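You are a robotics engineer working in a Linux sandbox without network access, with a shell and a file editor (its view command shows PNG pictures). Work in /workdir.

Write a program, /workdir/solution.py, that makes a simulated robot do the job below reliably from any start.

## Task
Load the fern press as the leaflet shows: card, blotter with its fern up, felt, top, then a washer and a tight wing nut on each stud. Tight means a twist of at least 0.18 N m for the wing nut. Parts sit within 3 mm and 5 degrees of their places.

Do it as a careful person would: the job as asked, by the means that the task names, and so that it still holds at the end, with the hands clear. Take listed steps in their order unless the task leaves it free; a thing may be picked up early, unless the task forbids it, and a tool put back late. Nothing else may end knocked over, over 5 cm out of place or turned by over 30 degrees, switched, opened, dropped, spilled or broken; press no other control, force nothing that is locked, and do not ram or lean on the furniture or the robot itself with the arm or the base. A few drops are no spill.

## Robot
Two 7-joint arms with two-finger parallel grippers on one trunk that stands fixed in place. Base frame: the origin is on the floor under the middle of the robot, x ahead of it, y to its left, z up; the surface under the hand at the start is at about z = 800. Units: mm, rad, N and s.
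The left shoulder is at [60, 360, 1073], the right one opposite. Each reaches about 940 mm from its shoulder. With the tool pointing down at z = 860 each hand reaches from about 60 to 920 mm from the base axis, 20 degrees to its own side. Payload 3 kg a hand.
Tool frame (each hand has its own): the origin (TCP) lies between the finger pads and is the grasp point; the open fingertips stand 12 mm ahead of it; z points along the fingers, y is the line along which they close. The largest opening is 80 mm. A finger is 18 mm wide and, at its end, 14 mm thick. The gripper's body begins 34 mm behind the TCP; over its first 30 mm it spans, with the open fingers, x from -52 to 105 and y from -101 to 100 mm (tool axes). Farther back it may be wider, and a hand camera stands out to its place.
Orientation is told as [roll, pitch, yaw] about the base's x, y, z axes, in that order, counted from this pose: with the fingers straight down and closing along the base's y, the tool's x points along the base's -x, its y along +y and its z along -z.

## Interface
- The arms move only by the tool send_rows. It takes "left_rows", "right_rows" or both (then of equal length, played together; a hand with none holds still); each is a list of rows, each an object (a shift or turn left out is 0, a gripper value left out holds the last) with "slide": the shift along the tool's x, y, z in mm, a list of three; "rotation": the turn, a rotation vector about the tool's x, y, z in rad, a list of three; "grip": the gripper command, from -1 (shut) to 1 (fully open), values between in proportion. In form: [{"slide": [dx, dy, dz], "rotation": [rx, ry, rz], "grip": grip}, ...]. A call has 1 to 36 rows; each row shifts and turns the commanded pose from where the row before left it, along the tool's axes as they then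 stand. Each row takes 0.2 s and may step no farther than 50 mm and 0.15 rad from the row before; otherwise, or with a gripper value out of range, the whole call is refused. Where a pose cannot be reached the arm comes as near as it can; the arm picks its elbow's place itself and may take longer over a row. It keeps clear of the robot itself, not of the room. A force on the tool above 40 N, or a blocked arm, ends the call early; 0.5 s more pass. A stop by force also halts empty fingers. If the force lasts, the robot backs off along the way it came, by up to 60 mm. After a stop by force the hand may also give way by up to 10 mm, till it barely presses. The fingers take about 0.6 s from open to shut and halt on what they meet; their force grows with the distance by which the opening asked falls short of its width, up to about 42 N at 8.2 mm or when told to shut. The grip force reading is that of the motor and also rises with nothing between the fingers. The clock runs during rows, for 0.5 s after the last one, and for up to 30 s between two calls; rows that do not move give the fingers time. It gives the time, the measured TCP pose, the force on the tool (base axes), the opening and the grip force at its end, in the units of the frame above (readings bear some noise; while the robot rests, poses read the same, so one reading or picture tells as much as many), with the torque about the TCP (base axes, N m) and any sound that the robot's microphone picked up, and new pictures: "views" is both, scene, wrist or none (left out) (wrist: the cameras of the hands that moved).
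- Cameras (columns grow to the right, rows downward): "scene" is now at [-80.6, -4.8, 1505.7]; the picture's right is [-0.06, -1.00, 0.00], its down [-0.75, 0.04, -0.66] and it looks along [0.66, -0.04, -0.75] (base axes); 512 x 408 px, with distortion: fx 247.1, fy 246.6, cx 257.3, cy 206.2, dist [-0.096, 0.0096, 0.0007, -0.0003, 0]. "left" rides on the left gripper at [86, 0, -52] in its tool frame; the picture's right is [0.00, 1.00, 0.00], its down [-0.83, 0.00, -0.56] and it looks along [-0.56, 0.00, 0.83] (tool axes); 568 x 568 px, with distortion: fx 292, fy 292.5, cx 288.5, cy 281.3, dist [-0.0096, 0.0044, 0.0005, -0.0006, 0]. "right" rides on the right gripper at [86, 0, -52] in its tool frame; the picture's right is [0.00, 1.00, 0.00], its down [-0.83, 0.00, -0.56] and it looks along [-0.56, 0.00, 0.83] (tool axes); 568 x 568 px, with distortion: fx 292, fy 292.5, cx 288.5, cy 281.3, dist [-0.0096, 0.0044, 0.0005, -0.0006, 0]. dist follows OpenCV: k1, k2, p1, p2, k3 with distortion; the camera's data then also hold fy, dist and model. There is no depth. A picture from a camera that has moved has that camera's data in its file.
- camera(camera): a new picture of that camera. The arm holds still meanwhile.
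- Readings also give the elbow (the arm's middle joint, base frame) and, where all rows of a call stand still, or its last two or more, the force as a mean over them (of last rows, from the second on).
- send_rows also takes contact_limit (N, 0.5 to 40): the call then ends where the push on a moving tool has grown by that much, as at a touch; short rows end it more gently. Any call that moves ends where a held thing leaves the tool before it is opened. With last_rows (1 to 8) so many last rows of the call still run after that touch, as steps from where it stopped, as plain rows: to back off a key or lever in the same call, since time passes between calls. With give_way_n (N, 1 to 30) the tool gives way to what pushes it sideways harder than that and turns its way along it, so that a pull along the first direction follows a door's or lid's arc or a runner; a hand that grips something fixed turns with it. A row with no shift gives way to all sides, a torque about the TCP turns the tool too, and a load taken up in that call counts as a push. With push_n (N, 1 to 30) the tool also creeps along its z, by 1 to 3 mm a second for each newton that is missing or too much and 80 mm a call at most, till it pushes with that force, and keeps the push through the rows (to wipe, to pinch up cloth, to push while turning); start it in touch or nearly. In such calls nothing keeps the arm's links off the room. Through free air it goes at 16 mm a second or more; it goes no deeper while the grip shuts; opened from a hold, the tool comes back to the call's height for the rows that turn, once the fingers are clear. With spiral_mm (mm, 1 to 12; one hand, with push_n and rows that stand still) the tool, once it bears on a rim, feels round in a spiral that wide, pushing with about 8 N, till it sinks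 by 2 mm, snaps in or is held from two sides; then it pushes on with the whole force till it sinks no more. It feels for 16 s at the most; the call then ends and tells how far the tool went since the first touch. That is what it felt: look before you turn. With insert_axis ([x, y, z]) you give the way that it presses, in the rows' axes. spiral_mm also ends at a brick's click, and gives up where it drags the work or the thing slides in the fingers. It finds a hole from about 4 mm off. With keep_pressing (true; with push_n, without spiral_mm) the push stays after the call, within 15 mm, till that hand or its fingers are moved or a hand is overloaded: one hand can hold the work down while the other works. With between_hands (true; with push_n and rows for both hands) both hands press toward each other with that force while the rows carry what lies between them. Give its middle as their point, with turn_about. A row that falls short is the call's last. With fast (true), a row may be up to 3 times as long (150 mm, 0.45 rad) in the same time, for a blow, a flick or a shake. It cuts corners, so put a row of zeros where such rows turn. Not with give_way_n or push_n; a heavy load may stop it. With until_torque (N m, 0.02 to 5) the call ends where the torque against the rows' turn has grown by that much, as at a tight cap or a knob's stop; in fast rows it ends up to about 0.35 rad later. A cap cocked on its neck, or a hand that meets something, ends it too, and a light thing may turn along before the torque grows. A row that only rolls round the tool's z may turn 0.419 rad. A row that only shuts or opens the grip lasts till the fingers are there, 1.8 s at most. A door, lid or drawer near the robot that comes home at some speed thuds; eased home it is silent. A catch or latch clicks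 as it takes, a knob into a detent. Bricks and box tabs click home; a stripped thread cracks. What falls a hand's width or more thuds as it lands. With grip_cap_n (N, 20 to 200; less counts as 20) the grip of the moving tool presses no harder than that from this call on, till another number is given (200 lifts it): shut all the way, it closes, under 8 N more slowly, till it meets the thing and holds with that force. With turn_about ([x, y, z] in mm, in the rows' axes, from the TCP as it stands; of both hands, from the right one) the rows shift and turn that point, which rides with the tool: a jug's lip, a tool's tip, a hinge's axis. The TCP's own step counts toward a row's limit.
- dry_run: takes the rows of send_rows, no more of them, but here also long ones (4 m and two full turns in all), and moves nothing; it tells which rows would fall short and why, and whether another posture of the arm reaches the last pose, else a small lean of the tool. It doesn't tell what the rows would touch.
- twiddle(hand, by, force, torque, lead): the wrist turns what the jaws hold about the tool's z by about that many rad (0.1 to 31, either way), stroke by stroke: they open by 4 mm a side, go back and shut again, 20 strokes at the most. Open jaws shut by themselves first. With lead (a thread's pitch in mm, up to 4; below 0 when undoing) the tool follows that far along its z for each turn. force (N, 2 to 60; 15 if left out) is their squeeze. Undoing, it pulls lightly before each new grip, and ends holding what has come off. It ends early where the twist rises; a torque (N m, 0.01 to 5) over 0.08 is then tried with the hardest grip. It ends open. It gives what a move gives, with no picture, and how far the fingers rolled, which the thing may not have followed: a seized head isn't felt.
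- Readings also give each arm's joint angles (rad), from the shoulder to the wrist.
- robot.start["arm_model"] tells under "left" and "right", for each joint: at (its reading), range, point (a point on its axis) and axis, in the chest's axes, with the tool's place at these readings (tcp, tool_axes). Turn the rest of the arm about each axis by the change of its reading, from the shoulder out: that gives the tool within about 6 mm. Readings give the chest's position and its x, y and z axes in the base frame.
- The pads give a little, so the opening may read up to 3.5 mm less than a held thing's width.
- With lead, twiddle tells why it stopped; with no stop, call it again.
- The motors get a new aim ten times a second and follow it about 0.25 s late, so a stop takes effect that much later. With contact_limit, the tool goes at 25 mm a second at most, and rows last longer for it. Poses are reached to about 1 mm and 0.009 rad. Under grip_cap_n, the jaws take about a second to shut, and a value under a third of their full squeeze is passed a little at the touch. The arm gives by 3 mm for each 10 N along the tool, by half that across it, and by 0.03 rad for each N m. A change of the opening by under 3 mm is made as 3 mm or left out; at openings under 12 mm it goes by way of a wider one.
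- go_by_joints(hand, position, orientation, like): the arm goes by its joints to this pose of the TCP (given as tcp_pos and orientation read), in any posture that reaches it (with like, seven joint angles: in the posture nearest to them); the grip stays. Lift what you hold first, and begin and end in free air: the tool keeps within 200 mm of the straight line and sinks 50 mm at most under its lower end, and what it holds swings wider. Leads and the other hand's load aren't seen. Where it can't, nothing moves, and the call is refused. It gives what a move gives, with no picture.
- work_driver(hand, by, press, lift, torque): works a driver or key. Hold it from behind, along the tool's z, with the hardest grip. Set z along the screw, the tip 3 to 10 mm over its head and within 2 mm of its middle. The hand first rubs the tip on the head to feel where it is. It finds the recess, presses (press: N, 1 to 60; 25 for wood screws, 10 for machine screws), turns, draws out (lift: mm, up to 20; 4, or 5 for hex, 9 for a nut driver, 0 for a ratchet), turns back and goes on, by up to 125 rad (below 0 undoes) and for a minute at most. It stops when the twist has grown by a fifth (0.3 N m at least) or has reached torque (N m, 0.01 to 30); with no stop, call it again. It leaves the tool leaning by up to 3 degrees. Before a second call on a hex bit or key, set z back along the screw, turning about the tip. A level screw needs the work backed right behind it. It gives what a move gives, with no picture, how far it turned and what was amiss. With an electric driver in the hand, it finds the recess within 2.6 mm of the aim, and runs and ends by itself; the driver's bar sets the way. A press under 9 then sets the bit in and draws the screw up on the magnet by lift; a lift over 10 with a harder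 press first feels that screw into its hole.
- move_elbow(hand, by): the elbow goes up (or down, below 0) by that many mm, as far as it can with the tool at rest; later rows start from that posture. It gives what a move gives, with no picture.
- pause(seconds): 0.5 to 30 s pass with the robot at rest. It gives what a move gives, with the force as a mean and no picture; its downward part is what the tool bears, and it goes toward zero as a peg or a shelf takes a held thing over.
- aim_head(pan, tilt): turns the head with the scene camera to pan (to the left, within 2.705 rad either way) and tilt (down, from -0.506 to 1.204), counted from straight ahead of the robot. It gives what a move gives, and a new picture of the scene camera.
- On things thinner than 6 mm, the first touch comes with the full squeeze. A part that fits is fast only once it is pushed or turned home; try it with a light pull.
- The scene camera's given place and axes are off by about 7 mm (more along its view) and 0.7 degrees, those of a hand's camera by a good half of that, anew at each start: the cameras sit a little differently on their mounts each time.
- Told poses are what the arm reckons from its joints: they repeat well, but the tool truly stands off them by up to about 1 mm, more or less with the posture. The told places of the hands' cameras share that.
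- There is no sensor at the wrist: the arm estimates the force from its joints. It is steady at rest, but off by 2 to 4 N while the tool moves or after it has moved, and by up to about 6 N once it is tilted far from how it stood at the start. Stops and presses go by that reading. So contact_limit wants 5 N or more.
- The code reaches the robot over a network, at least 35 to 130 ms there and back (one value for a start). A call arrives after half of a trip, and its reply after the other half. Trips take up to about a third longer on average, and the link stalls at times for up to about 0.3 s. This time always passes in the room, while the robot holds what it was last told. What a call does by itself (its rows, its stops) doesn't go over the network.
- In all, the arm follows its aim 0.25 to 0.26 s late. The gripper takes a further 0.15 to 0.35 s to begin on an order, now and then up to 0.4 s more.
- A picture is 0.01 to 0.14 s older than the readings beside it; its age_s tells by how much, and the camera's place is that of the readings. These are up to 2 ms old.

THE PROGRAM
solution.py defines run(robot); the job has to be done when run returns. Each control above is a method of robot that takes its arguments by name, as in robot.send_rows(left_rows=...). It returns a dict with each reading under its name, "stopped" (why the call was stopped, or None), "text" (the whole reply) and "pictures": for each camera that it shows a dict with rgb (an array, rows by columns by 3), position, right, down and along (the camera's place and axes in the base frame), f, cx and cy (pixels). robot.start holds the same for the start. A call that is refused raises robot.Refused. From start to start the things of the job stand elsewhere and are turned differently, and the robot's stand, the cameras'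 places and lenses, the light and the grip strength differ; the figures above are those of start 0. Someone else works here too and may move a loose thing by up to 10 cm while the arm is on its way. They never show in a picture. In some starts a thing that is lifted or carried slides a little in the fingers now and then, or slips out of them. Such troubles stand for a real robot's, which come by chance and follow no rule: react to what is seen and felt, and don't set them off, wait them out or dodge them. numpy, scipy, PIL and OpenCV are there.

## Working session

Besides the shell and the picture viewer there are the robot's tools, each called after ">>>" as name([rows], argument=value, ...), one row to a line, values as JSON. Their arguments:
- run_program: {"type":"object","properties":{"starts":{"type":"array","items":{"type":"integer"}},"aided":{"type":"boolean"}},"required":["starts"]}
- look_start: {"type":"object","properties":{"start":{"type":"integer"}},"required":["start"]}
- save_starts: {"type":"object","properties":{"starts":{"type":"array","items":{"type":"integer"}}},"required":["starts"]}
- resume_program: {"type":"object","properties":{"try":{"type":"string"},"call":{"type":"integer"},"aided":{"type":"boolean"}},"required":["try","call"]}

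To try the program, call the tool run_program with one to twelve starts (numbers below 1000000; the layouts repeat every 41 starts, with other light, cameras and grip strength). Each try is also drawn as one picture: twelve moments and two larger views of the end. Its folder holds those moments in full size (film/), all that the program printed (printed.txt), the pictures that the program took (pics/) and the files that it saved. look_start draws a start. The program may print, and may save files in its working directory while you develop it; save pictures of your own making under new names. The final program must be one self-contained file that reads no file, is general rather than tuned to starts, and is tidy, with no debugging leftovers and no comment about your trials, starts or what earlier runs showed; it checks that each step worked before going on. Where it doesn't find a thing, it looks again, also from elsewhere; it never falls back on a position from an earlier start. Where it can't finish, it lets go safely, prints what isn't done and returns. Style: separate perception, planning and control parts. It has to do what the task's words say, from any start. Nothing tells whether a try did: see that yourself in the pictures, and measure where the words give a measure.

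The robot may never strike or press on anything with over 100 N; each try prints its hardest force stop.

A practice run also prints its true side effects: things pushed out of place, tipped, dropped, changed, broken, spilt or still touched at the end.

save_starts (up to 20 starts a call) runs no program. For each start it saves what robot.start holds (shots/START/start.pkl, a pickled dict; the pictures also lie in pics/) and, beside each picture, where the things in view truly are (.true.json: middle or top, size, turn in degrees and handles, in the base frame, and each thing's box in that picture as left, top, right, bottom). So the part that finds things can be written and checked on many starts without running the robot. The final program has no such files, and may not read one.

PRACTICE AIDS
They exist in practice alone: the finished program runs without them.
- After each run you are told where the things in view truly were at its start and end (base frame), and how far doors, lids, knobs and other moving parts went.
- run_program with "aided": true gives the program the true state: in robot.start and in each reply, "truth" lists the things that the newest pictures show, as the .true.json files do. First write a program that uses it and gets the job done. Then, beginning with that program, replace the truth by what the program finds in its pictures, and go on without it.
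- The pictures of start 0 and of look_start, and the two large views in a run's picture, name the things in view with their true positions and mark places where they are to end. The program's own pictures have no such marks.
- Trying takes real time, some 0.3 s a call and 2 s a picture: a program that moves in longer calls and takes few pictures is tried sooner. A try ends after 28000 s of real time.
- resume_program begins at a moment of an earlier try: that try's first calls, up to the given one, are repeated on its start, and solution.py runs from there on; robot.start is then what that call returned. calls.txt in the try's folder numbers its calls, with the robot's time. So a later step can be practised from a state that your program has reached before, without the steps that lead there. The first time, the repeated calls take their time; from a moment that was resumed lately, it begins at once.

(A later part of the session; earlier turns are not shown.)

```bash
cd /workdir && cat src/e_plan.py
```

```text
class Workplace:
    """Where the things were last seen."""

    def __init__(self, board):
        self.board, self.base = board, board.at(*BASE_PLACE)
        self.home = self.base           # where the press stood at first
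        self.racked = {}                # name: pose of each sheet still in its slot
        self.stack = []                 # what lies in the press
        self.top = None                 # while it lies loose
        self.washers, self.nuts = [], []        # those lying loose
        self.washer_on, self.tight = set(), set()       # numbers of studs
        self.failed_grasps = []         # poses of the tool
        self.nut_on = {}                # number of a stud: pose of its nut

    @property
    def stack_height(self):
        return BASE_THICKNESS + sum(SHEETS.get(name, TOP_THICKNESS) for name in self.stack)

    @property
    def deck(self):
        """The middle of the uppermost face in the press."""
        return self.base.at(0, 0, self.stack_height)

    @property
    def nut_seat(self):
        return self.deck.p[2] + WASHER_THICKNESS

    def stud(self, number):
        return self.base.at(*STUDS[number], 0)

    def stud_under(self, point):
        """The number of the stud that a part at this point is on, or None."""
        return next((number for number in STUD_NUMBERS if flat_distance(point, self.stud(number).p) < 6), None)

    def failures(self, tool):
        """How often a grasp like this one has failed."""
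        return sum(np.linalg.norm(tool.p - old.p) < 8 and np.linalg.norm(turn_vector(tool.R.T @ old.R)) < 0.2
                   for old in self.failed_grasps)

    def side_of(self, point):
        return "left" if self.base.local(point)[1] > 0 else "right"

    def outward(self, side):
        """The yaw at which a hand's camera points away from the other hand."""
        return self.base.yaw - side * np.pi / 2

    def floors(self):
        """What a part may lie on."""
        board, under = self.board, -MAT_THICKNESS
        boxes = [Box(board, (-210, 600), (-900, 900), (under - 60, under)),
                 Box(board, (-150, 150), (-310, 310), (under - 9, 0)),
                 Box(board.at(RAIL_PLACES[0][0], 0, 0), (-4, 4), (-95, 95), (-9, RAIL_HEIGHT)),
                 Box(self.base, (-75, 75), (-75, 75), (-9, self.stack_height))]
        boxes += [Box(board.at(*slot), (-12, 12), (-35, 35), (-9, 20)) for slot in SLOTS]
        boxes += [Box(board.at(*TOP_PLACE), (-60, 60), (y - 5, y + 5), (-20, 0)) for y in (-35, 35)]
        top = self.deck.at(0, 0, -TOP_THICKNESS) if "top" in self.stack else self.top
        if top is not None:
            boxes += [Box(top, (-75, 75), (-75, 75), (0, TOP_THICKNESS)),
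                      Box(top, (-50, 50), (-11, 11), (0, TOP_THICKNESS + HANDLE_HEIGHT))]
        return boxes

    def sheets(self):
        return [Box(pose, (-x, x), (-y, y), (-3, 3))
                for pose in self.racked.values() for x, y in ((70, 48), (48, 70), (59, 59))]

    def screens(self):
        """What blocks the sight, a little smaller than it is so that its own edges show."""
        outline = ((73.5, 73.5),) if "top" in self.stack else ((66, 44), (44, 66))
        return self.backdrop() + [Box(self.base, (-x, x), (-y, y), (0, self.stack_height - 2)) for x, y in outline]

    def backdrop(self):
        """The leaflet leans back from just behind the mat's left half; other things stand farther off."""
        leaflet = self.board.at(158, 0, -MAT_THICKNESS) @ Pose(R=turn(EY * 30 * DEG))
        return [Box(leaflet, (0, 300), (-30, 700), (0, 320)), Box(self.board, (340, 700), (-700, 700), (0, 300))]

    def obstacles(self, besides=None):
        """What a hand must not touch."""
        boxes = self.floors() + self.sheets() + self.backdrop()
        boxes += [Box(self.stud(number), (-3, 3), (-3, 3), (0, STUD_HEIGHT)) for number in STUD_NUMBERS]
        boxes += [Box(pose, (-9, 9), (-9, 9), (0, 2)) for pose in self.washers if pose is not besides]
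        for pose in self.nuts + list(self.nut_on.values()):
            if pose is not besides:
                boxes += [Box(pose, (-7, 7), (-7, 7), (0, 9)), Box(pose, (-17, 17), (-2, 2), (5, 19))]
        return boxes

    def search_areas(self):
        """Where loose parts may lie: on and around the mat, and on the press."""
        return [Box(self.board, (-215, 260), (-420, 420), (0, 0)), Box(self.deck, (-75, 75), (-75, 75), (0, 0))]

    def over(self, spot):
        """Where the TCP stands to look closely at a spot."""
        return vec(*spot[:2], max(spot[2] + 55, self.base.p[2] + 97))

    def floor_height(self, point):
        return max([box.pose.p[2] + box.half[2] for box in self.floors()
                    if np.all(np.abs(box.pose.local(point)[:2]) < box.half[:2])], default=0.0)

    def hover(self, points):
        """How far a resting part seems to float, which is the error of its measured height."""
        return UP * np.clip(min(box.distance(points).min() for box in self.floors()), -1.5, 1.5)

    def open_space(self, points):
        """How far points at one height are from everything that rises above them."""
        return np.min([box.distance(points) for box in self.obstacles()
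                       if box.edge_points(1000)[:, 2].max() > points[0, 2]], 0)

    def free_spots(self, side):
        """Places on the front of the mat; first those with room around them, and on that side."""
        places = np.array([(x, sign * y, 1) for x in (-105, -85) for y in range(150, 270, 15) for sign in (-1, 1)])
        merit = np.minimum(self.open_space(self.board(places)), 65) + 10 * side * np.sign(places[:, 1])
        return self.board(places[np.argsort(-merit, kind="stable")] - UP)


@functools.lru_cache
def hand_boxes(opening):
    """The hand in the tool frame: the fingertips as they are, the rest with 3 mm to spare."""
    tool, boxes = Pose(), []
    for side in (-1, 1):
        for half, y, z in ((9, (0, 14.5), (-7, TIP)), (12, (4, 23), (-15, -7)), (13, (8, 29.5), (-35, -15))):
            boxes.append(Box(tool, (-half, half), side * (opening / 2 + np.array(y)), z))
    return boxes + [Box(tool, (-28, 28), (-104, 104), (-47, -32)), Box(tool, (-34, 34), (-104, 104), (-115, -47)),
                    Box(tool, (-55, -28), (-20, 20), (-85, -45)), Box(tool, (28, 113), (-28, 28), (-95, -43)),
                    Box(tool, (-50, 50), (-50, 50), (-260, -112))]


@functools.lru_cache
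def hand_points(opening):
    return np.vstack([box.edge_points(np.clip(0.3 * box.half.min(), 2.5, 8)) for box in hand_boxes(opening)])


def clearance(tool, opening, obstacles):
    """The least gap between the hand and the obstacles, counted up to 20 mm."""
    hand, points, gap = hand_boxes(opening), tool(hand_points(opening)), 20.0
    for obstacle in obstacles:
        nearest = obstacle.distance(points).min()
        gap = min(gap, nearest)
        if nearest < 40 and obstacle.half.max() < 100:
            edges = tool.local(obstacle.edge_points(4))
            gap = min(gap, *(box.distance(edges).min() for box in hand))
        if gap < 0:
            break
    return gap


def look_pose(target, distance, axes):
    """The tool's pose that centres the target in its camera."""
    return Pose(target - axes @ (LENS + distance * SIGHT), axes)


def viewpoint(place, model, target, distance, yaw, lean):
    """Looks at the target from that side, or from the nearest side that the arm reaches."""
    yaws = place.board.yaw + yaw + vec(0, 45, -45, 90, -90, 135, -135, 180) * DEG
    poses = [look_pose(target, distance, tool_axes(yaw, lean, yaw + np.pi)) for yaw in yaws]
    return max(poses, key=lambda pose: min(model.room(pose), clearance(pose, 80, place.backdrop()) / 50, 0.12))


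def viewpoints(place, model, point, side):
    """Three poses at a point, a quarter turn apart, moved off the leaflet or a shoulder where need be."""
    for shift in (0, -20, 20, -40, 40, -60, 60, -80):
        poses = [Pose(point + shift * place.board.R[:, 0], tool_axes(place.outward(side) + quarter * np.pi / 2))
                 for quarter in (-1, 0, 1)]
        if clearance(poses[1], 80, place.backdrop()) > 12 and min(map(model.room, poses)) > 0.07:
            return poses
    return None


def travel_height(place, begin, goal, load):
    """The TCP height at which the hand, and a load hanging so far below the TCP, pass over all."""
    highest = place.base.p[2] + STUD_HEIGHT + 12
    line = np.linspace(begin.p, goal.p, 12)
    if any(flat_distance(point, sheet.p) < 200 for sheet in place.racked.values() for point in line):
        highest = place.board.p[2] + 2 * SHEET_HALF
    lean = max(np.arccos(np.clip(-pose.R[2, 2], -1, 1)) for pose in (begin, goal))
    return highest + 15 + max(load, TIP, 110 * np.sin(lean) - 35 * np.cos(lean))


SHEET_GRIP, PAD_LENGTH = 30.0, 19.0                 # both from the fingertips
SHEET_IN_HAND = Pose((0, 0, TIP + SHEET_HALF - SHEET_GRIP), np.c_[UP, -EX, -EY])
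LAY_SLOPE, RELEASE_SLOPE = 33 * DEG, 47 * DEG       # the flattest at which the hand clears the mat


def sheet_grasp(sheet, flip):
    """Takes an upright sheet by its top edge; without flip, its z face will be laid up."""
    upright = Pose(sheet((SHEET_HALF - SHEET_GRIP + TIP, 0, 0)), tool_axes(bearing(sheet.R[:, 2]) + np.pi / 2))
    return upright.turned(UP * np.pi * flip)


def sloped_sheet(deck, thickness, slope, far_edge):
    """A sheet whose far lower edge lies on the deck while its near edge is raised."""
    return deck @ Pose(EX * far_edge, turn(EY * slope)) @ Pose((-SHEET_HALF, 0, thickness / 2))


def lowering_poses(deck, tool, opening, far_edge):
    """With the jaws open, the lower finger lets the sheet's near edge down to the deck."""
    heel = vec(0, opening / 2, TIP - PAD_LENGTH)            # of the pad; it bears the sheet
    begin = deck.local(tool(heel))
    height = 2.5 + 14.5 * np.cos(RELEASE_SLOPE) + PAD_LENGTH * np.sin(RELEASE_SLOPE)
    length = np.hypot(far_edge - begin[0], begin[2])
    poses = []
    for share in np.linspace(0, 1, 9)[1:]:
        z = begin[2] + share * (height - begin[2])
        x = far_edge + min(1, 1.5 * share) * (SHEET_HALF - far_edge) - np.sqrt(length ** 2 - z ** 2)
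        axes = turn(deck.R[:, 1] * share * (RELEASE_SLOPE - LAY_SLOPE)) @ tool.R
        poses.append(Pose(deck((x, begin[1], z)) - axes @ heel, axes))
    return poses


NUDGE_OPENING = 36.0


def nudge_stroke(place, sheet):
    """Where the fingers' sides begin and end to push a sheet toward the middle, or None."""
    off = place.base.local(sheet((0, 0, -20)))[:2]
    axis = np.argmax(np.abs(off))
    outward = place.base.R[:, axis] * np.sign(off[axis])
    height = max(BASE_THICKNESS + 2, place.stack_height + max(-1, 2 * SHEET_HALF * np.sin(sheet.tilt) - 15))
    end = place.base((0, 0, height + TIP)) + outward * (SHEET_HALF + 9.8)
    for yaw in sorted((bearing(outward), bearing(-outward)), key=abs):
        stroke = [Pose(end + outward * back, tool_axes(yaw)) for back in (abs(off[axis]) + 5, 0)]
        if clearance(stroke[0], NUDGE_OPENING, place.obstacles()) > 1:
            return stroke
    return None


class Grasp:
    """A tool pose, the opening to come with and the width that the fingers should then meet."""

    def __init__(self, pose, width, opening, on_floor=False):
        self.pose, self.width, self.opening, self.on_floor = pose, width, opening, on_floor


def washer_grasp(place, washer, model):
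    """Across the rim: past its underside where there is room, else with the tips on the floor."""
    obstacles, error = place.obstacles(washer), place.hover(washer(WASHER.points))
    obstacles.sort(key=lambda box: box.distance(washer.p))
    width, middle = 2 * WASHER_RADIUS, washer.p - error
    for aside, depth in itertools.product((0, -4, 4, -7, 7), (5.0, 2.5, 0.0)):
        choices = []
        for yaw in place.board.yaw + np.arange(0, 360, 5) * DEG:
            tool = Pose(middle + UP * (TIP - depth), tool_axes(yaw)).at(aside, 0, 0)
            if abs(tool.R[:, 1] @ washer.R[:, 2]) > 0.1 or place.failures(tool) > 1:
                continue
            raised = tool.shifted(UP * (0 if depth else 3))
            gap = min(clearance(raised, opening, obstacles) for opening in (width + 6, width - 2.5))
            if gap > 1 and (depth or all(abs(place.floor_height(tool((0, y, 0))) - middle[2]) < 0.5
                                         for y in (-18, -11, 11, 18))):
                square = abs(np.cos(yaw - place.board.yaw)) * (not depth)
                choices.append((min(gap, 2.5) + min(model.room(tool), 0.2) * 10 + square, tool))
        if choices:
            tool = max(choices, key=lambda choice: choice[0])[1]
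            return Grasp(tool.shifted(error), width, width + 6, on_floor=not depth)
    return None


# Pairs of opposite points on a nut: the wing tips, across the boss, along the bore.
NUT_PINCHES = np.array([((17, 0, 12.5), (-17, 0, 12.5)), ((0, 7, 6), (0, -7, 6)), ((0, 0, 0), (0, 0, 14))])


def pinch_poses(first, second):
    """Tool poses that close on two points, each with a cost for being shallow, leaning or off centre."""
    line = second - first
    slope = np.arcsin(unit(line)[2])
    slopes = np.unique(np.sign(slope) * np.maximum(abs(slope) - vec(23, 12) * DEG, 0))
    for reach, lean, aside, rise, side in itertools.product(
            (5.5, 3.5, 2, 1.2), (0, 15, -15, 30, -30, 42, -42), (0, -5, 5),
            sorted(slopes[np.abs(slopes) < 0.7], key=abs), (1, -1)):
        across = side * (heading(bearing(line)) * np.cos(rise) + UP * np.sin(rise))
        along = turn(across * lean * DEG) @ unit(across * across[2] - UP)
        tips = (first + second) / 2 + along * (abs(line @ along) / 2 + reach)
        tool = Pose(tips, np.c_[np.cross(across, along), across, along]).at(aside, 0, -TIP)
        yield tool, 3 / reach + abs(lean) / 15 + abs(aside) / 2


def standing_lean(held):
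    """The lean away from the camera that would bring a held nut upright."""
    return np.arctan2(held.R[0, 2], -held.R[2, 2])


def rough_pinches(nut):
    """Level pairs of points on either side of a nut, whichever way it lies."""
    middle, points = nut(NUT_MIDDLE), nut(NUT.points)
    for angle in np.arange(0, 180, 15) * DEG:
        extent = (points - middle) @ heading(angle)
        yield middle + np.outer((extent.min(), extent.max()), heading(angle))


def nut_grasp(place, nut, model):
    """The best way to take a nut that is not ready on its boss, or None."""
    obstacles, error = place.obstacles(nut), place.hover(nut(NUT.points))
    obstacles.sort(key=lambda box: box.distance(nut.p))
    choices = []
    for rank, pair in enumerate([*nut(NUT_PINCHES), *rough_pinches(nut)]):
        width = np.linalg.norm(pair[1] - pair[0])
        for tool, cost in pinch_poses(*pair):
            wings_to_camera = tool.R[:, 0] @ nut.R[:, 2] > -0.2
            cost += 4 * min(rank, 3) + 3 * (not wings_to_camera)
            choices.append((cost, Grasp(tool, width, width + (6 if width > 18 else 12))))
    for _, grasp in sorted(choices, key=lambda choice: choice[0]):
        tool = grasp.pose.shifted(-error)
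        if all(clearance(pose, opening, obstacles) > 0.3 for pose, opening in
               ((tool, grasp.opening), (tool, grasp.width - 1), (tool.at(0, 0, -20), grasp.opening))):
            if min(model.room(tool), model.room(tool.shifted(UP * 120))) > 0.07 and not place.failures(tool):
                return grasp
    return None


BOSS_GRIP = TIP + 1.5           # height of the TCP over the underside of an upright nut


def boss_grasp(place, nut, model):
    """From above and across the wings, or None."""
    tools = [Pose(nut.p + UP * BOSS_GRIP, tool_axes(nut.yaw + half)) for half in (0, np.pi)]
    tools.sort(key=lambda tool: abs(model.roll_offset(tool)))
    error = place.hover(nut.p[None])
    for tool in tools:
        if clearance(tool.shifted(-error), 22, place.obstacles(nut)) > 0.5 and place.failures(tool) < 2:
            return Grasp(tool, 2 * BOSS_RADIUS, 22)
    return None


def set_down_pose(points, axes, spot):
    """The tool's pose at which a load (points in the tool frame) or the fingertips just touch down."""
    lowest = (np.vstack([points, (-9, 0, TIP), (9, 0, TIP)]) @ axes[2]).min()
    return Pose(spot - (*axes[:2] @ points.mean(0), lowest), axes)


def stand_up_pose(place, held, opening, model, side):
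    """On the press top near an edge, since there the hand can lie almost level; or None."""
    lean = min(standing_lean(held), 82 * DEG)
    if lean < -10 * DEG or held.R[:, 2] @ vec(np.sin(lean), 0, -np.cos(lean)) < np.cos(26 * DEG):
        return None
    for edge, inset, less in itertools.product((side, -side), (50, 58), (0, 6 * DEG)):
        outward = place.base.yaw + edge * np.pi / 2
        tool = set_down_pose(held(NUT.points), tool_axes(outward, lean - less, outward),
                             place.deck((0, edge * inset, 0)))
        if clearance(tool.shifted(UP), opening, place.obstacles()) > 0 and model.room(tool) > 0.1:
            return tool
    return None


def lying_lean(held):
    """The lean at which a held nut that is let go comes to lie flat."""
    if abs(held.R[1, 2]) > 0.7 or held.R[0, 2] < -0.2:
        return 0.0
    return np.clip(standing_lean(held) % (2 * np.pi) - np.pi / 2, 0, 40 * DEG)


def lay_down_pose(place, points, lean, opening, model, side):
    """On a free spot of the mat, or None."""
    for spot, yaw in itertools.product(place.free_spots(side), place.board.yaw + side * vec(45, 0, -45, -90) * DEG):
        tool = set_down_pose(points, tool_axes(yaw, lean, yaw), spot)
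        if model.room(tool) > 0.15 and clearance(tool.shifted(UP * 3), opening, place.obstacles()) > 1:
            return tool
    return None


def press_aside(place, part):
    """Where to slide the press so that there is room to take a part beside it, or None."""
    def gap(base, pose):
        return Box(base, (-75, 75), (-75, 75), (-20, 60)).distance(pose.p)

    beside = [pose for pose in place.washers + place.nuts if gap(place.base, pose) > 0]
    goals = [goal for goal in (place.home.at(*shift, 0) for shift in ((0, 0), (0, -45), (0, 45), (-40, 0), (28, 0)))
             if all(gap(goal, pose) > min(gap(place.base, pose) - 2, 15) for pose in beside)]
    goal = max(goals, key=lambda goal: gap(goal, part), default=place.base)
    return goal if part in beside and gap(place.base, part) < min(70, gap(goal, part) - 15) else None


def holding_pose(place, side):
    """Shut fingertips on one edge of the top, the hand leaning well away from the other studs."""
    outward = place.base.yaw + side * np.pi / 2
    axes = tool_axes(outward, 65 * DEG, outward)
    return Pose(place.deck((0, side * 62, 8.2)) - axes[:, 2] * TIP, axes)


def stroke_grasp(nut, outward):
    """On a mounted nut's boss, at the yaw that leaves a long clockwise stroke with the camera outside."""
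    middle = outward + 30 * DEG
    return Pose(nut.p + UP * BOSS_GRIP, tool_axes(middle + wrap(nut.yaw - middle, np.pi)))


TOP_IN_HAND = Pose((0, 0, TIP + 1.5 + TOP_THICKNESS), TOOL_DOWN)


def handle_grasp(top):
    return Grasp(top @ TOP_IN_HAND.inverse(), 2 * HANDLE_HALF[1], 45)
```

```bash
cd /workdir && cat src/f_control.py
```

```text
# =============================================================================
# Control
# =============================================================================

TURN_STEP, ROLL_STEP = 0.145, 0.32          # of one row


class Setback(Exception):
    """A step did not work out; the job may look again and retry it."""


class Link:
    """Passes calls to the robot and keeps its newest readings."""

    def __init__(self, robot):
        self.robot = robot
        self.readings = dict(robot.start)

    def call(self, control, **arguments):
        try:
            reply = getattr(self.robot, control)(**arguments)
        except self.robot.Refused as refusal:
            raise Setback(f"{control} was refused: {refusal}") from None
        self.readings.update(reply)
        return reply


class Arm:
    """Moves one hand through poses given in the base frame."""

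    def __init__(self, link, name):
        self.link, self.name = link, name
        self.model = ArmModel(link.readings, name)
        self.aim = self.pose            # where the last row left the commanded pose
        self.held = None                # pose of what it carries, in the tool frame
        self.parted = None              # where its last load was when it left the hand

    def reading(self, what):
        return np.array(self.link.readings[f"{self.name}_{what}"], float)

    @property
    def pose(self):
        axes = Rotation.from_euler("xyz", self.reading("orientation")).as_matrix()
        return Pose(self.reading("tcp_pos"), axes @ TOOL_DOWN)

    @property
    def opening(self):
        return float(self.reading("opening"))

    @property
    def force(self):
        return self.reading("ft_force")

    @property
    def roll(self):
        return self.reading("joint angles")[6]

    def play(self, poses, opening=None, **options):
        """One row for each pose. Returns why the robot stopped early, or None."""
        for first in range(0, len(poses), 36):
            batch, rows, last = poses[first:first + 36], [], self.aim
            for pose in batch:
                rows.append({"slide": last.local(pose.p).tolist(),
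                             "rotation": turn_vector(last.R.T @ pose.R).round(7).tolist()})
                last = pose
            if opening is not None:
                rows[:2][-1]["grip"] = float(np.clip(opening / 40 - 1, -1, 1))
            stopped = self.link.call("send_rows", **{f"{self.name}_rows": rows}, **options)["stopped"]
            self.aim = last
            if self.held and (opening or self.opening < 1 or "left the tool" in str(stopped)):
                self.parted, self.held = self.pose @ self.held, None
            if stopped or np.linalg.norm(self.pose.p - last.p) > 12:
                self.aim = self.pose
                return stopped or "the pose is out of reach"
        return None

    def route(self, goals, step):
        """Poses one row apart along straight lines through the goals."""
        poses, begin = [], self.aim
        yaw = self.model.unwound_yaw(begin, self.roll)
        for goal in goals:
            swing, (swing_end, yaw_end) = swing_and_yaw(begin.R)[0], swing_and_yaw(goal.R)
            spin = wrap(yaw_end - yaw)
            if abs(spin) > 0.3:
                spin = self.model.unwound_yaw(goal) - yaw
            bend = np.linalg.norm(swing_end - swing)
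            rolling = bend < 0.05 and abs(spin) > 0.5       # rows that only roll may turn farther
            turn_rows = 0 if rolling else np.hypot(abs(spin) + 0.5 * bend, bend) / TURN_STEP
            count = int(np.ceil(max(np.linalg.norm(goal.p - begin.p) / step, turn_rows, 1e-6)))
            on_way = np.clip(spin, *vec(-1, 1) * (count * TURN_STEP - bend)) if rolling else spin
            for s in np.arange(1, count + 1) / count:
                axes = turn(swing + s * (swing_end - swing)) @ tool_axes(yaw + s * on_way)
                poses.append(Pose(begin.p + s * (goal.p - begin.p), axes))
            for angle in np.linspace(on_way, spin, int(np.ceil(abs(spin - on_way) / ROLL_STEP)) + 1)[1:]:
                poses.append(Pose(goal.p, turn(swing_end) @ tool_axes(yaw + angle)))
            begin, yaw = goal, yaw + spin
        return poses

    def move(self, *goals, step=45.0, opening=None, rest=0):
        """Through free air; raises a Setback where the hand does not get there."""
        poses = self.route(goals, step)
        loaded = self.held and not opening
        stopped = self.play(poses + poses[-1:] * rest, opening)
        if stopped or (loaded and not self.held):
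            raise Setback(stopped or "the load left the fingers")
        miss = self.pose.p - self.aim.p
        twisted = turn_vector(self.pose.R @ self.aim.R.T)
        share = 1.0 if np.linalg.norm(miss) > 3.5 or np.linalg.norm(twisted) > 0.025 else 0.2
        self.aim = self.aim.turned(share * twisted).shifted(share * miss)

    def probe(self, goal, step=1.0, limit=8.0):
        """Creeps toward the goal; tells whether it touched something on the way."""
        return bool(self.play(self.route([goal], step), contact_limit=limit))

    def grip(self, opening, force=None):
        """Sets the opening and waits for the fingers; returns the opening reached."""
        options = {} if force is None else {"grip_cap_n": force}
        self.play([self.aim], opening, **options)
        return self.opening

    def settle(self, goal, within=0.3, rounds=7):
        """Corrects the aim till the measured place is the goal's; the joints move in coarse steps."""
        self.play(self.route([goal], 10))
        for round_number in range(rounds):
            miss = goal.p - self.pose.p
            if np.linalg.norm(miss * (1, 1, 0.3)) < within + 0.03 * round_number:
                break
            self.play([self.aim.shifted(0.7 * miss / max(1, np.linalg.norm(miss) / 2))])


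SIDES = {"left": 1, "right": -1}
PARK, READY = vec(330, 640, 1130), vec(480, 130, 1110)      # of the left hand
WING_CLEARANCE = 44.0           # an opening at which the fingers pass a nut's wings
STOP_TORQUE = 0.4               # the twist asked for, plus what the reading may be off by
HOLDING_FORCE = 14.0


class Hand(Arm):
    """An arm with its camera, at work in the workplace."""

    def __init__(self, link, name):
        super().__init__(link, name)
        self.camera, self.side, self.place = Camera(), SIDES[name], None
        self.source = None              # the grasp by which it took its load

    def view(self):
        picture = self.link.call("camera", camera=self.name)["pictures"][self.name]
        screens = self.place.screens() if self.place else ()
        return View(picture, self.camera, self.pose, self.opening, screens)

    def travel(self, goal, **options):
        """Up, across and down."""
        load = 2.4 * self.held.p[2] if self.held else 0
        height = travel_height(self.place, self.aim, goal, load)
        corners = [pose.at_height(height) for pose in (self.aim, goal) if pose.p[2] < height]
        self.move(*corners, goal, **options)

    @property
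    def skew(self):
        """The twist of the upper arm, which creeps up as the wrist rolls to and fro."""
        return abs(self.reading("joint angles")[2])

    def resting_pose(self, point):
        return Pose(point * (1, self.side, 1), tool_axes(-self.side * 45 * DEG))

    @property
    def parked(self):
        return np.linalg.norm(self.aim.p - self.resting_pose(PARK).p) < 30

    def swing_to(self, point):
        """High over the table by the joints, which also sets the elbow upright."""
        rest = self.resting_pose(point)
        with contextlib.suppress(Setback):
            self.link.call("go_by_joints", hand=self.name, position=rest.p.tolist(),
                           orientation=[0, 0, swing_and_yaw(rest.R)[1]], like=self.model.solve(rest)[0].tolist())
            self.aim = self.pose

    def park(self):
        if self.place is None:
            self.move(self.aim.at_height(PARK[2]), self.resting_pose(PARK))
        elif not self.parked:
            self.travel(self.resting_pose(PARK))
        if self.skew > 0.8 and not self.held:
            self.swing_to(PARK)

    def get_ready(self):
        if not self.held and (self.parked or self.skew > 1.2):
            if not self.parked:
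                self.travel(self.resting_pose(READY))
            self.swing_to(READY)

    def look(self, target, distance, yaw=0.0, lean=0.0):
        self.travel(viewpoint(self.place, self.model, target, distance, yaw, lean), rest=1,
                    opening=None if self.held else 80)
        return self.view()

    def circle(self, point, last_yaw=None):
        """Views from three sides with the TCP at a point, the newest first."""
        poses, views = viewpoints(self.place, self.model, point, self.side), []
        if poses is None:
            raise Setback("there is no room to look there")
        end = -self.aim.R[:, 0] if last_yaw is None else tool_axes(last_yaw)[:, 0]
        for pose in poses[::1 if poses[2].R[:, 0] @ end > 0 else -1]:
            (self.move if views else self.travel)(pose, rest=1, opening=None if self.held else 80)
            views.append(self.view())
        return views[::-1]

    def can_inspect(self, spot):
        return bool(viewpoints(self.place, self.model, self.place.over(spot), self.side))

    def close_views(self, spot):
        return self.circle(self.place.over(spot))

    def pick(self, grasp, thing, force=200, tolerance=2.0):
        """Comes down along the fingers and shuts them on a thing."""
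        above, near = grasp.pose.at(0, 0, -22), grasp.pose.at(0, 0, -3)
        self.place.failed_grasps.append(grasp.pose)         # till it has worked
        self.grip(grasp.opening)
        self.travel(above)
        if self.probe(near, step=5, limit=10):
            self.move(above)
            raise Setback("the fingers came down on something")
        self.settle(near if grasp.on_floor else grasp.pose, 0.5, 2)
        if grasp.on_floor:
            self.probe(self.aim.shifted(-UP * 8))
            self.play([self.aim.shifted(-UP * 0.8)])
        held = self.pose.inverse() @ thing
        if self.grip(0, force) < 1 or abs(self.opening + 1.2 - grasp.width) > tolerance:
            self.grip(grasp.opening)
            self.move(above)
            raise Setback("the fingers missed")
        self.held, self.source = held, grasp
        self.place.failed_grasps.pop()

    def set_down(self, pose, opening):
        self.travel(pose.shifted(UP * 20))
        if not self.probe(pose.shifted(UP * 3), step=4):
            self.probe(pose.shifted(-UP * 8))
        self.grip(opening)
        self.move(self.aim.shifted(UP * 24), step=12)

    def let_go(self):
        """Puts its load back where it was taken, or opens from what it grips on the press."""
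        if self.held:
            self.set_down(self.source.pose, self.source.opening)
        elif 1 < self.opening < 25:
            self.grip(self.opening + 17)

    def touch(self, pose):
        """Sets the shut fingertips on what is at about that pose."""
        self.grip(0, 200)
        self.travel(pose.shifted(UP * 10))
        if not self.probe(pose.shifted(-UP * 10), step=2):
            raise Setback("the fingertips met nothing")

    def bear_down(self, force):
        """Keeps pressing straight down till the hand is moved again."""
        self.play([self.aim] * 10, push_n=force, insert_axis=(-self.aim.R[2]).tolist(), keep_pressing=True)
        self.aim = self.pose

    def screw_stroke(self, nut, end_yaw, step):
        """Turns a gripped nut clockwise up to a yaw. Returns its new pose and whether it locked."""
        yaw = swing_and_yaw(self.aim.R)[1]
        angle = (yaw - end_yaw) % (2 * np.pi)
        begin, gap = self.aim.p, max(nut.p[2] - self.place.nut_seat, 0)

        def sunk(turned):
            return -UP * min(PITCH * turned / (2 * np.pi), gap)

        angles = np.linspace(0, angle, int(np.ceil(angle / step)) + 1)[1:]
        stopped = self.play([Pose(begin + sunk(a), tool_axes(yaw - a)) for a in angles], until_torque=STOP_TORQUE)
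        turned = (yaw - swing_and_yaw(self.pose.R)[1] + 0.1) % (2 * np.pi) - 0.1
        print(f"stroke {turned/DEG:.0f}/{angle/DEG:.0f} op {self.opening}", self.pose.p - nut.p, self.force, f"T {self.reading('torque')[2]}")  # DEV
        if stopped and "torque" not in stopped:
            raise Setback(stopped)
        slip = min(step, turned) if stopped else 0      # the fingers run on for about a row
        return Pose.level(nut.p + sunk(turned), yaw - turned + slip), bool(stopped)

    def regrip(self, nut):
        """Opens, rolls back around the nut and shuts on its boss again."""
        if self.opening < WING_CLEARANCE - 3:
            self.grip(WING_CLEARANCE)
        self.settle(stroke_grasp(nut, self.place.outward(self.side)), 0.7, 2)
        if abs(self.grip(0, 200) + 1.2 - 2 * BOSS_RADIUS) > 2.5:
            self.grip(WING_CLEARANCE)
            raise Setback("the fingers missed the nut's boss")
```

```bash
cd /workdir && sed -n 1,330p src/g_job.py
```

```text
# =============================================================================
# The job
# =============================================================================

GOOD_MATCH = 0.55
# Places to look at on each half of the board, and how far the camera is turned outward (degrees).
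SWEEPS = (((60, 190, 90), (-95, 230, 0), (-95, 70, 0)),
          ((150, 120, 90), (100, 330, 90), (-80, 330, 90), (-90, 100, 90)))
HEAD_POSTURES = ((0.0, 0.85), (0.4, 0.85), (-0.4, 0.85))
# In the tool frame; a held part's place is least certain toward and away from the camera.
FEELING_OFFSETS = ((0, 0), (0.9, 0), (-0.9, 0), (1.8, 0), (-1.8, 0), (0, 0.9), (0, -0.9), (2.8, 0), (-2.8, 0))
SETBACKS_IN_A_ROW, SETBACKS_IN_ALL = 7, 25


def sure(body, what, least=GOOD_MATCH):
    if body is None or body.match < least:
        raise Setback(f"the {what} is not where it was looked for")
    return body.pose


class Job:
    def __init__(self, robot):
        self.link = Link(robot)
        self.hands = {name: Hand(self.link, name) for name in SIDES}
        self.place = Workplace(Pose())
        self.surveyed = self.swept = self.straight = False

    def open_stages(self):
        """What is still to be done, in order, each with the step that gets on with it."""
        place = self.place
        stages = [("find the press", self.survey, self.surveyed),
                  *[(f"lay the {name}", self.load_sheet, name in place.stack) for name in SHEETS],
                  ("put the top on", self.load_top, "top" in place.stack),
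                  ("find the nuts", self.find_nuts, self.swept),
                  ("put all washers on", self.load_washer, place.washer_on == STUD_NUMBERS),
                  ("put all nuts on", self.load_nut, set(place.nut_on) == STUD_NUMBERS),
                  ("tighten all nuts", self.tighten_side, place.tight == STUD_NUMBERS),
                  ("leave the press where it stood", self.straighten_press, self.straight)]
        return {what: step for what, step, done in stages if not done}

    def run(self):
        in_a_row = in_all = 0
        while self.open_stages() and in_a_row < SETBACKS_IN_A_ROW and in_all < SETBACKS_IN_ALL:
            what, step = next(iter(self.open_stages().items()))
            try:
                if in_a_row:
                    self.recover()
                step()
                in_a_row = 0
            except Setback as setback:
                print(f"Setback while trying to {what}: {setback}")
                in_a_row, in_all = in_a_row + 1, in_all + 1

    def recover(self):
        """Frees the hands of all but a sheet, which would not stand again, and finds the press."""
        for hand in self.lowest_first():
            if len(self.place.stack) >= len(SHEETS):
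                hand.let_go()
        if self.surveyed:
            with contextlib.suppress(Setback):
                self.find_base(self.take(next(hand for hand in self.lowest_first() if not hand.held)))

    def finish(self):
        for hand in self.lowest_first():
            for step in (hand.let_go, hand.park):
                with contextlib.suppress(Setback):
                    step()
        left = ", ".join(self.open_stages())
        print(f"Not done: {left}." if left else "The press is loaded and its nuts are tight.")

    # ---- choosing a hand

    def other(self, hand):
        return self.hands["right" if hand.name == "left" else "left"]

    def lowest_first(self):
        return sorted(self.hands.values(), key=lambda hand: hand.aim.p[2])

    def hand_for(self, point):
        """The hand on that side, unless the point is too near its shoulder."""
        hand = self.hands[self.place.side_of(point)]
        tool = Pose(point + UP * 40, tool_axes(self.place.outward(hand.side)))
        return hand if hand.model.room(tool) > 0.11 else self.other(hand)

    def take(self, hand):
        """Gives one hand the table to itself."""
        self.other(hand).park()
        hand.get_ready()
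        return hand

    # ---- finding things

    def find_mat(self):
        for pan, tilt in HEAD_POSTURES:
            picture = self.link.call("aim_head", pan=pan, tilt=tilt)["pictures"]["scene"]
            board = find_board(View(picture, Camera()))
            if board:
                return board
        raise Setback("the board is not in view")

    def survey(self):
        for hand in self.hands.values():
            hand.park()
        self.place = place = Workplace(self.find_mat())
        views = []
        for hand in self.hands.values():
            own = []
            for x, y, distance, yaw in ((-25, 120, 390, 0), (0, 100, 275, -75), (-15, 20, 262, 70), (-25, 0, 200, 0)):
                target = place.base((x, y * hand.side, BASE_THICKNESS))
                axes = tool_axes(place.board.yaw + hand.side * yaw * DEG)
                hand.move(look_pose(target, distance, axes), rest=1, opening=80)
                own.append(hand.view())
            base = calibrate(own, place.base)
            if hand.name == "left":
                hand.park()
            place.base = sure(base, "press base", 0)
            views += own
        board = place.base.at(*-np.array(BASE_PLACE))
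        mat = locate(views, MAT, board, 10, 1 * DEG, LOOSE_SLACK)
        top = locate(views, TOP, mat.pose.at(*TOP_PLACE), 15, 2 * DEG, LOOSE_SLACK)
        washers = [locate(views[3:] + views[:3], WASHER, mat.pose.at(*at), 8, 0, (6, 6, 4, 0, 0, 0))
                   for at in RAIL_PLACES]
        refine_calibration(views, [base] + [body for body in [mat, top] + washers if body.match > GOOD_MATCH])
        place.base = place.home = sure(base, "press base")
        place.top = top.pose
        place.board = mat.pose.at_height(base.pose.p[2])
        place.washers = [washer.pose for washer in washers]
        place.racked = {name: slot_pose(place.board, slot) for name, slot in zip(SHEETS, SLOTS)}
        for hand in self.hands.values():
            hand.place = place
            balance_colours([view for view in views if view.camera is hand.camera], place.board)
        self.name_sheets()
        self.surveyed = True

    def name_sheets(self):
        """From the bluest to the brownest they are felt, blotter and card."""
        hand, warmth = self.take(self.hands["right"]), {}
        for sheet in list(self.place.racked.values())[::-1]:
            warmth[sheet] = np.median(face_tints(self.view_racked(hand, sheet), sheet.at(0, 0, 3)).sum(1))
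        self.place.racked = dict(zip(("felt", "blotter", "card"), sorted(warmth, key=warmth.get)))

    def track_base(self, views, radius=8.0):
        place = self.place
        shape = press_shape(place.stack_height, "top" in place.stack)
        body = locate(views, shape, place.base, radius, radius / 150, (6, 6, 0.5, 0, 0, 0.08))
        place.base = sure(body, "press base", 0.45 if radius < 20 else 0.6).at_height(place.board.p[2])

    def find_base(self, hand):
        """Looks where the press was, and all around if it is not there."""
        try:
            self.track_base([hand.look(self.place.deck((-10, 0, 0)), 200)])
        except Setback:
            wide = hand.look(self.place.deck((-10, 0, 0)), 340)
            wide.screens = []
            self.track_base([wide], 115)
            self.track_base([hand.look(self.place.deck((-10, 0, 0)), 200)])

    def sweep(self, spots_in):
        """Yields spots worth a close look: where a load left the hand, then those in wide views."""
        place, parted = self.place, self.lowest_first()[0].parted
        if parted:
            yield vec(*parted.p[:2], place.floor_height(parted.p) + 3)
        for stations in SWEEPS:
            for hand in self.lowest_first():
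                self.take(hand)
                views = [hand.look(place.board((x, y * hand.side, 0)), 260, -hand.side * yaw * DEG)
                         for x, y, yaw in stations]
                for view, area in itertools.product(views, place.search_areas()):
                    yield from (spot for spot in spots_in(view, area)
                                if place.side_of(spot) == hand.name and self.hand_for(spot).can_inspect(spot))

    # ---- sheets

    def view_racked(self, hand, sheet):
        hand.travel(sheet_grasp(sheet.at(85, 0, 42), False), rest=1, opening=80)
        return hand.view()

    def load_sheet(self):
        hand, name = self.take(self.hands["right"]), list(SHEETS)[len(self.place.stack)]
        if not hand.held and name in self.place.racked:
            self.pick_sheet(hand, name)
        if hand.held:
            self.lay_sheet(hand, name)
        self.square_sheet(name)

    def pick_sheet(self, hand, name):
        expected = self.place.racked[name]
        view = self.view_racked(hand, expected)
        view.screens = []
        sheet = sure(find_racked_sheet([view], name, expected), name, 0.4)
        flip = name == "blotter" and shows_fern(view, sheet)
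        hand.travel(sheet_grasp(sheet, flip).shifted(UP * 60), rest=1, opening=36)
        close = hand.view()
        close.screens = []
        sheet = sure(find_racked_sheet([view, close], name, sheet), name, 0.4)
        grasp = sheet_grasp(sheet, flip)
        hand.move(grasp.shifted(UP * 40), grasp, step=15)
        if abs(hand.grip(0, 200) - SHEETS[name] + 1) > 2:
            hand.grip(36)
            raise Setback(f"the fingers missed the {name}")
        hand.held = SHEET_IN_HAND
        upright = grasp.shifted((sheet((-SHEET_HALF, 0, 0)) - grasp.p) * (1, 1, 0))
        hand.move(upright.shifted(UP * 5), upright.shifted(UP * 30), step=10)

    def watch_sheet(self, hand, name, radius):
        """Finds how the sheet sits in the hand, and where the base is, by the other hand's camera."""
        view = self.other(hand).view()
        body = locate([view], SHEET_SHAPES[name], hand.pose @ hand.held, radius, radius / 150,
                      (8, 8, 0.7, 0.005, 0.02, 0.1))
        hand.held = hand.pose.inverse() @ sure(body, f"held {name}", 0.45)
        view.screens.append(Box(body.pose, (-70, 70), (-70, 70), (-3, 3)))
        self.track_base([view])

    def lay_sheet(self, hand, name):
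        place, thickness = self.place, SHEETS[name]
        far_edge = SHEET_HALF - 2.5 - 0.55 * thickness

        def goal(lift):
            return (sloped_sheet(place.deck, thickness, LAY_SLOPE, far_edge) @ hand.held.inverse()).shifted(UP * lift)

        place.racked.pop(name, None)
        height = travel_height(place, hand.aim, place.base, 2 * SHEET_HALF)
        # Leaning sideways first keeps the wrist away from its straight posture.
        over = Pose(place.base((-10, -20, 0)), tool_axes(place.base.yaw + np.pi / 2, 30 * DEG, 115 * DEG))
        hand.move(hand.aim.at_height(height), over.at_height(height), goal(90), goal(55), step=35)
        self.other(hand).look(place.base((0, 0, 30)), 280, -np.pi / 2, 10 * DEG)
        self.watch_sheet(hand, name, 22)
        hand.move(goal(8), step=12, rest=1)
        self.watch_sheet(hand, name, 8)
        hand.move(goal(0.5), step=4)
        for opening in (30, 55):
            hand.grip(opening)
            hand.move(hand.aim.at(0, -12, 0), step=6)
        hand.grip(80)
        hand.move(*lowering_poses(place.deck, hand.aim, 80, far_edge))
        hand.move(hand.aim.shifted(-place.base.R[:, 0] * 34), step=4)
        hand.move(hand.aim.shifted(place.base.R @ (-10, -20, 90)))

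    def square_sheet(self, name):
        """Checks that the sheet lies flat between the studs, and nudges it to the middle."""
        hand, place = self.take(self.hands["right"]), self.place
        for nudges_left in (3, 2, 1, 0):
            view = hand.look(place.deck((-10, 0, 0)), 190)
            self.track_base([view])
            sheet = sure(find_laid_sheet(view, name, place.deck), f"laid {name}")
            off = np.abs(place.base.local(sheet.p)[:2]).max()
            stroke = nudge_stroke(place, sheet)
            if (off < 1.8 and sheet.tilt < DEG) or not nudges_left or not stroke:
                break
            hand.travel(stroke[0].shifted(UP * 10), opening=NUDGE_OPENING)
            hand.settle(stroke[0], 0.5)
            hand.move(hand.aim.shifted(stroke[1].p - hand.pose.p), step=1.5)
            hand.move(stroke[0])
        if off > 3 or sheet.tilt > DEG:
            raise Setback(f"the {name} lies off its place")
        place.stack.append(name)

    # ---- top

    def load_top(self):
        """Puts the top over the studs; it counts as loaded once it is seen to lie on the felt."""
        hand, place = self.take(self.hands["left"]), self.place
        place.top = self.find_top(hand)
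        hand.parted = None
        if np.linalg.norm(place.top.p - place.deck.p) < 4.5:
            place.stack.append("top")
            return
        hand.pick(handle_grasp(place.top), place.top, tolerance=3)
        hand.held, place.top = TOP_IN_HAND, None
        hand.move(hand.aim.shifted(UP * 20), step=10)
        self.lay_top(hand)

    def find_top(self, hand):
        expected = self.place.top or hand.parted
        for strayed in (False, True):
            if strayed:
                wide = hand.look(expected((-10, 0, 0)), 300)
                expected = find_strayed_top(wide, expected, self.place.board.p[2]).pose
            views = [hand.look(expected((-10, 0, TOP_THICKNESS)), 200, yaw) for yaw in (0, -np.pi / 2)[:1 + strayed]]
            body = locate(views, TOP, expected, 15, 4 * DEG, FREE_SLACK if strayed else LOOSE_SLACK)
            if body.match > GOOD_MATCH:
                break
        return sure(body, "top")

    def lay_top(self, hand):
        place = self.place
        for aside, lift, radius in ((25, 22, 10), (22, 6, 4)):
            goal = place.base.at(aside, 0, STUD_HEIGHT + lift) @ hand.held.inverse()
            hand.move(hand.aim.at_height(goal.p[2]), goal, step=25, rest=1)
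            view = hand.view()
            poses = [hand.pose @ hand.held.at(0, 0, -slid) for slid in np.arange(0, 16, 2.5)]
            top = sure(fit([view], TOP, poses, (4, 1, 6, 0.003, 0.05, 0.005))[0], "held top", 0.45)
            hand.held = hand.pose.inverse() @ top
            view.screens.append(Box(top, (-75, 75), (-75, 75), (0, TOP_THICKNESS)))
            self.track_base([view], radius)
        seat = place.deck @ hand.held.inverse()
        hand.settle(place.base.at(0, 0, STUD_HEIGHT + 4) @ hand.held.inverse())
        hand.probe(hand.aim.at_height(seat.p[2] - 5), step=2)
        if hand.pose.p[2] > seat.p[2] + 3:
            raise Setback("the top did not go over the studs")
        hand.grip(45)

    # ---- small parts

    def slide_press(self, goal):
        """By the handle of its top."""
        hand, place = self.take(self.hands["left"]), self.place
        for _ in range(4):
            self.find_base(hand)
            if flat_distance(place.base.p, goal.p) < 2.5 and abs(wrap(place.base.yaw - goal.yaw)) < 3 * DEG:
                return
            hand.pick(handle_grasp(place.deck.at(0, 0, -TOP_THICKNESS)), place.base, tolerance=3)
            tool, hand.held = goal.at_height(place.base.p[2]) @ hand.held.inverse(), None
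            hand.move(tool, step=4)
            hand.grip(45)
            place.base = goal
        raise Setback("the press does not slide to its place")

    def make_room(self, part):
        goal = press_aside(self.place, part)
        if goal is None:
            self.place.failed_grasps.clear()
            raise Setback("there is no room to take the part")
        self.slide_press(goal)

    def free_stud(self, hand, taken):
        """The first one round the front of the press from the far corner on the hand's side."""
        return min(STUD_NUMBERS - set(taken), key=lambda number: hand.side * bearing(STUDS[number]) % (2 * np.pi))
```

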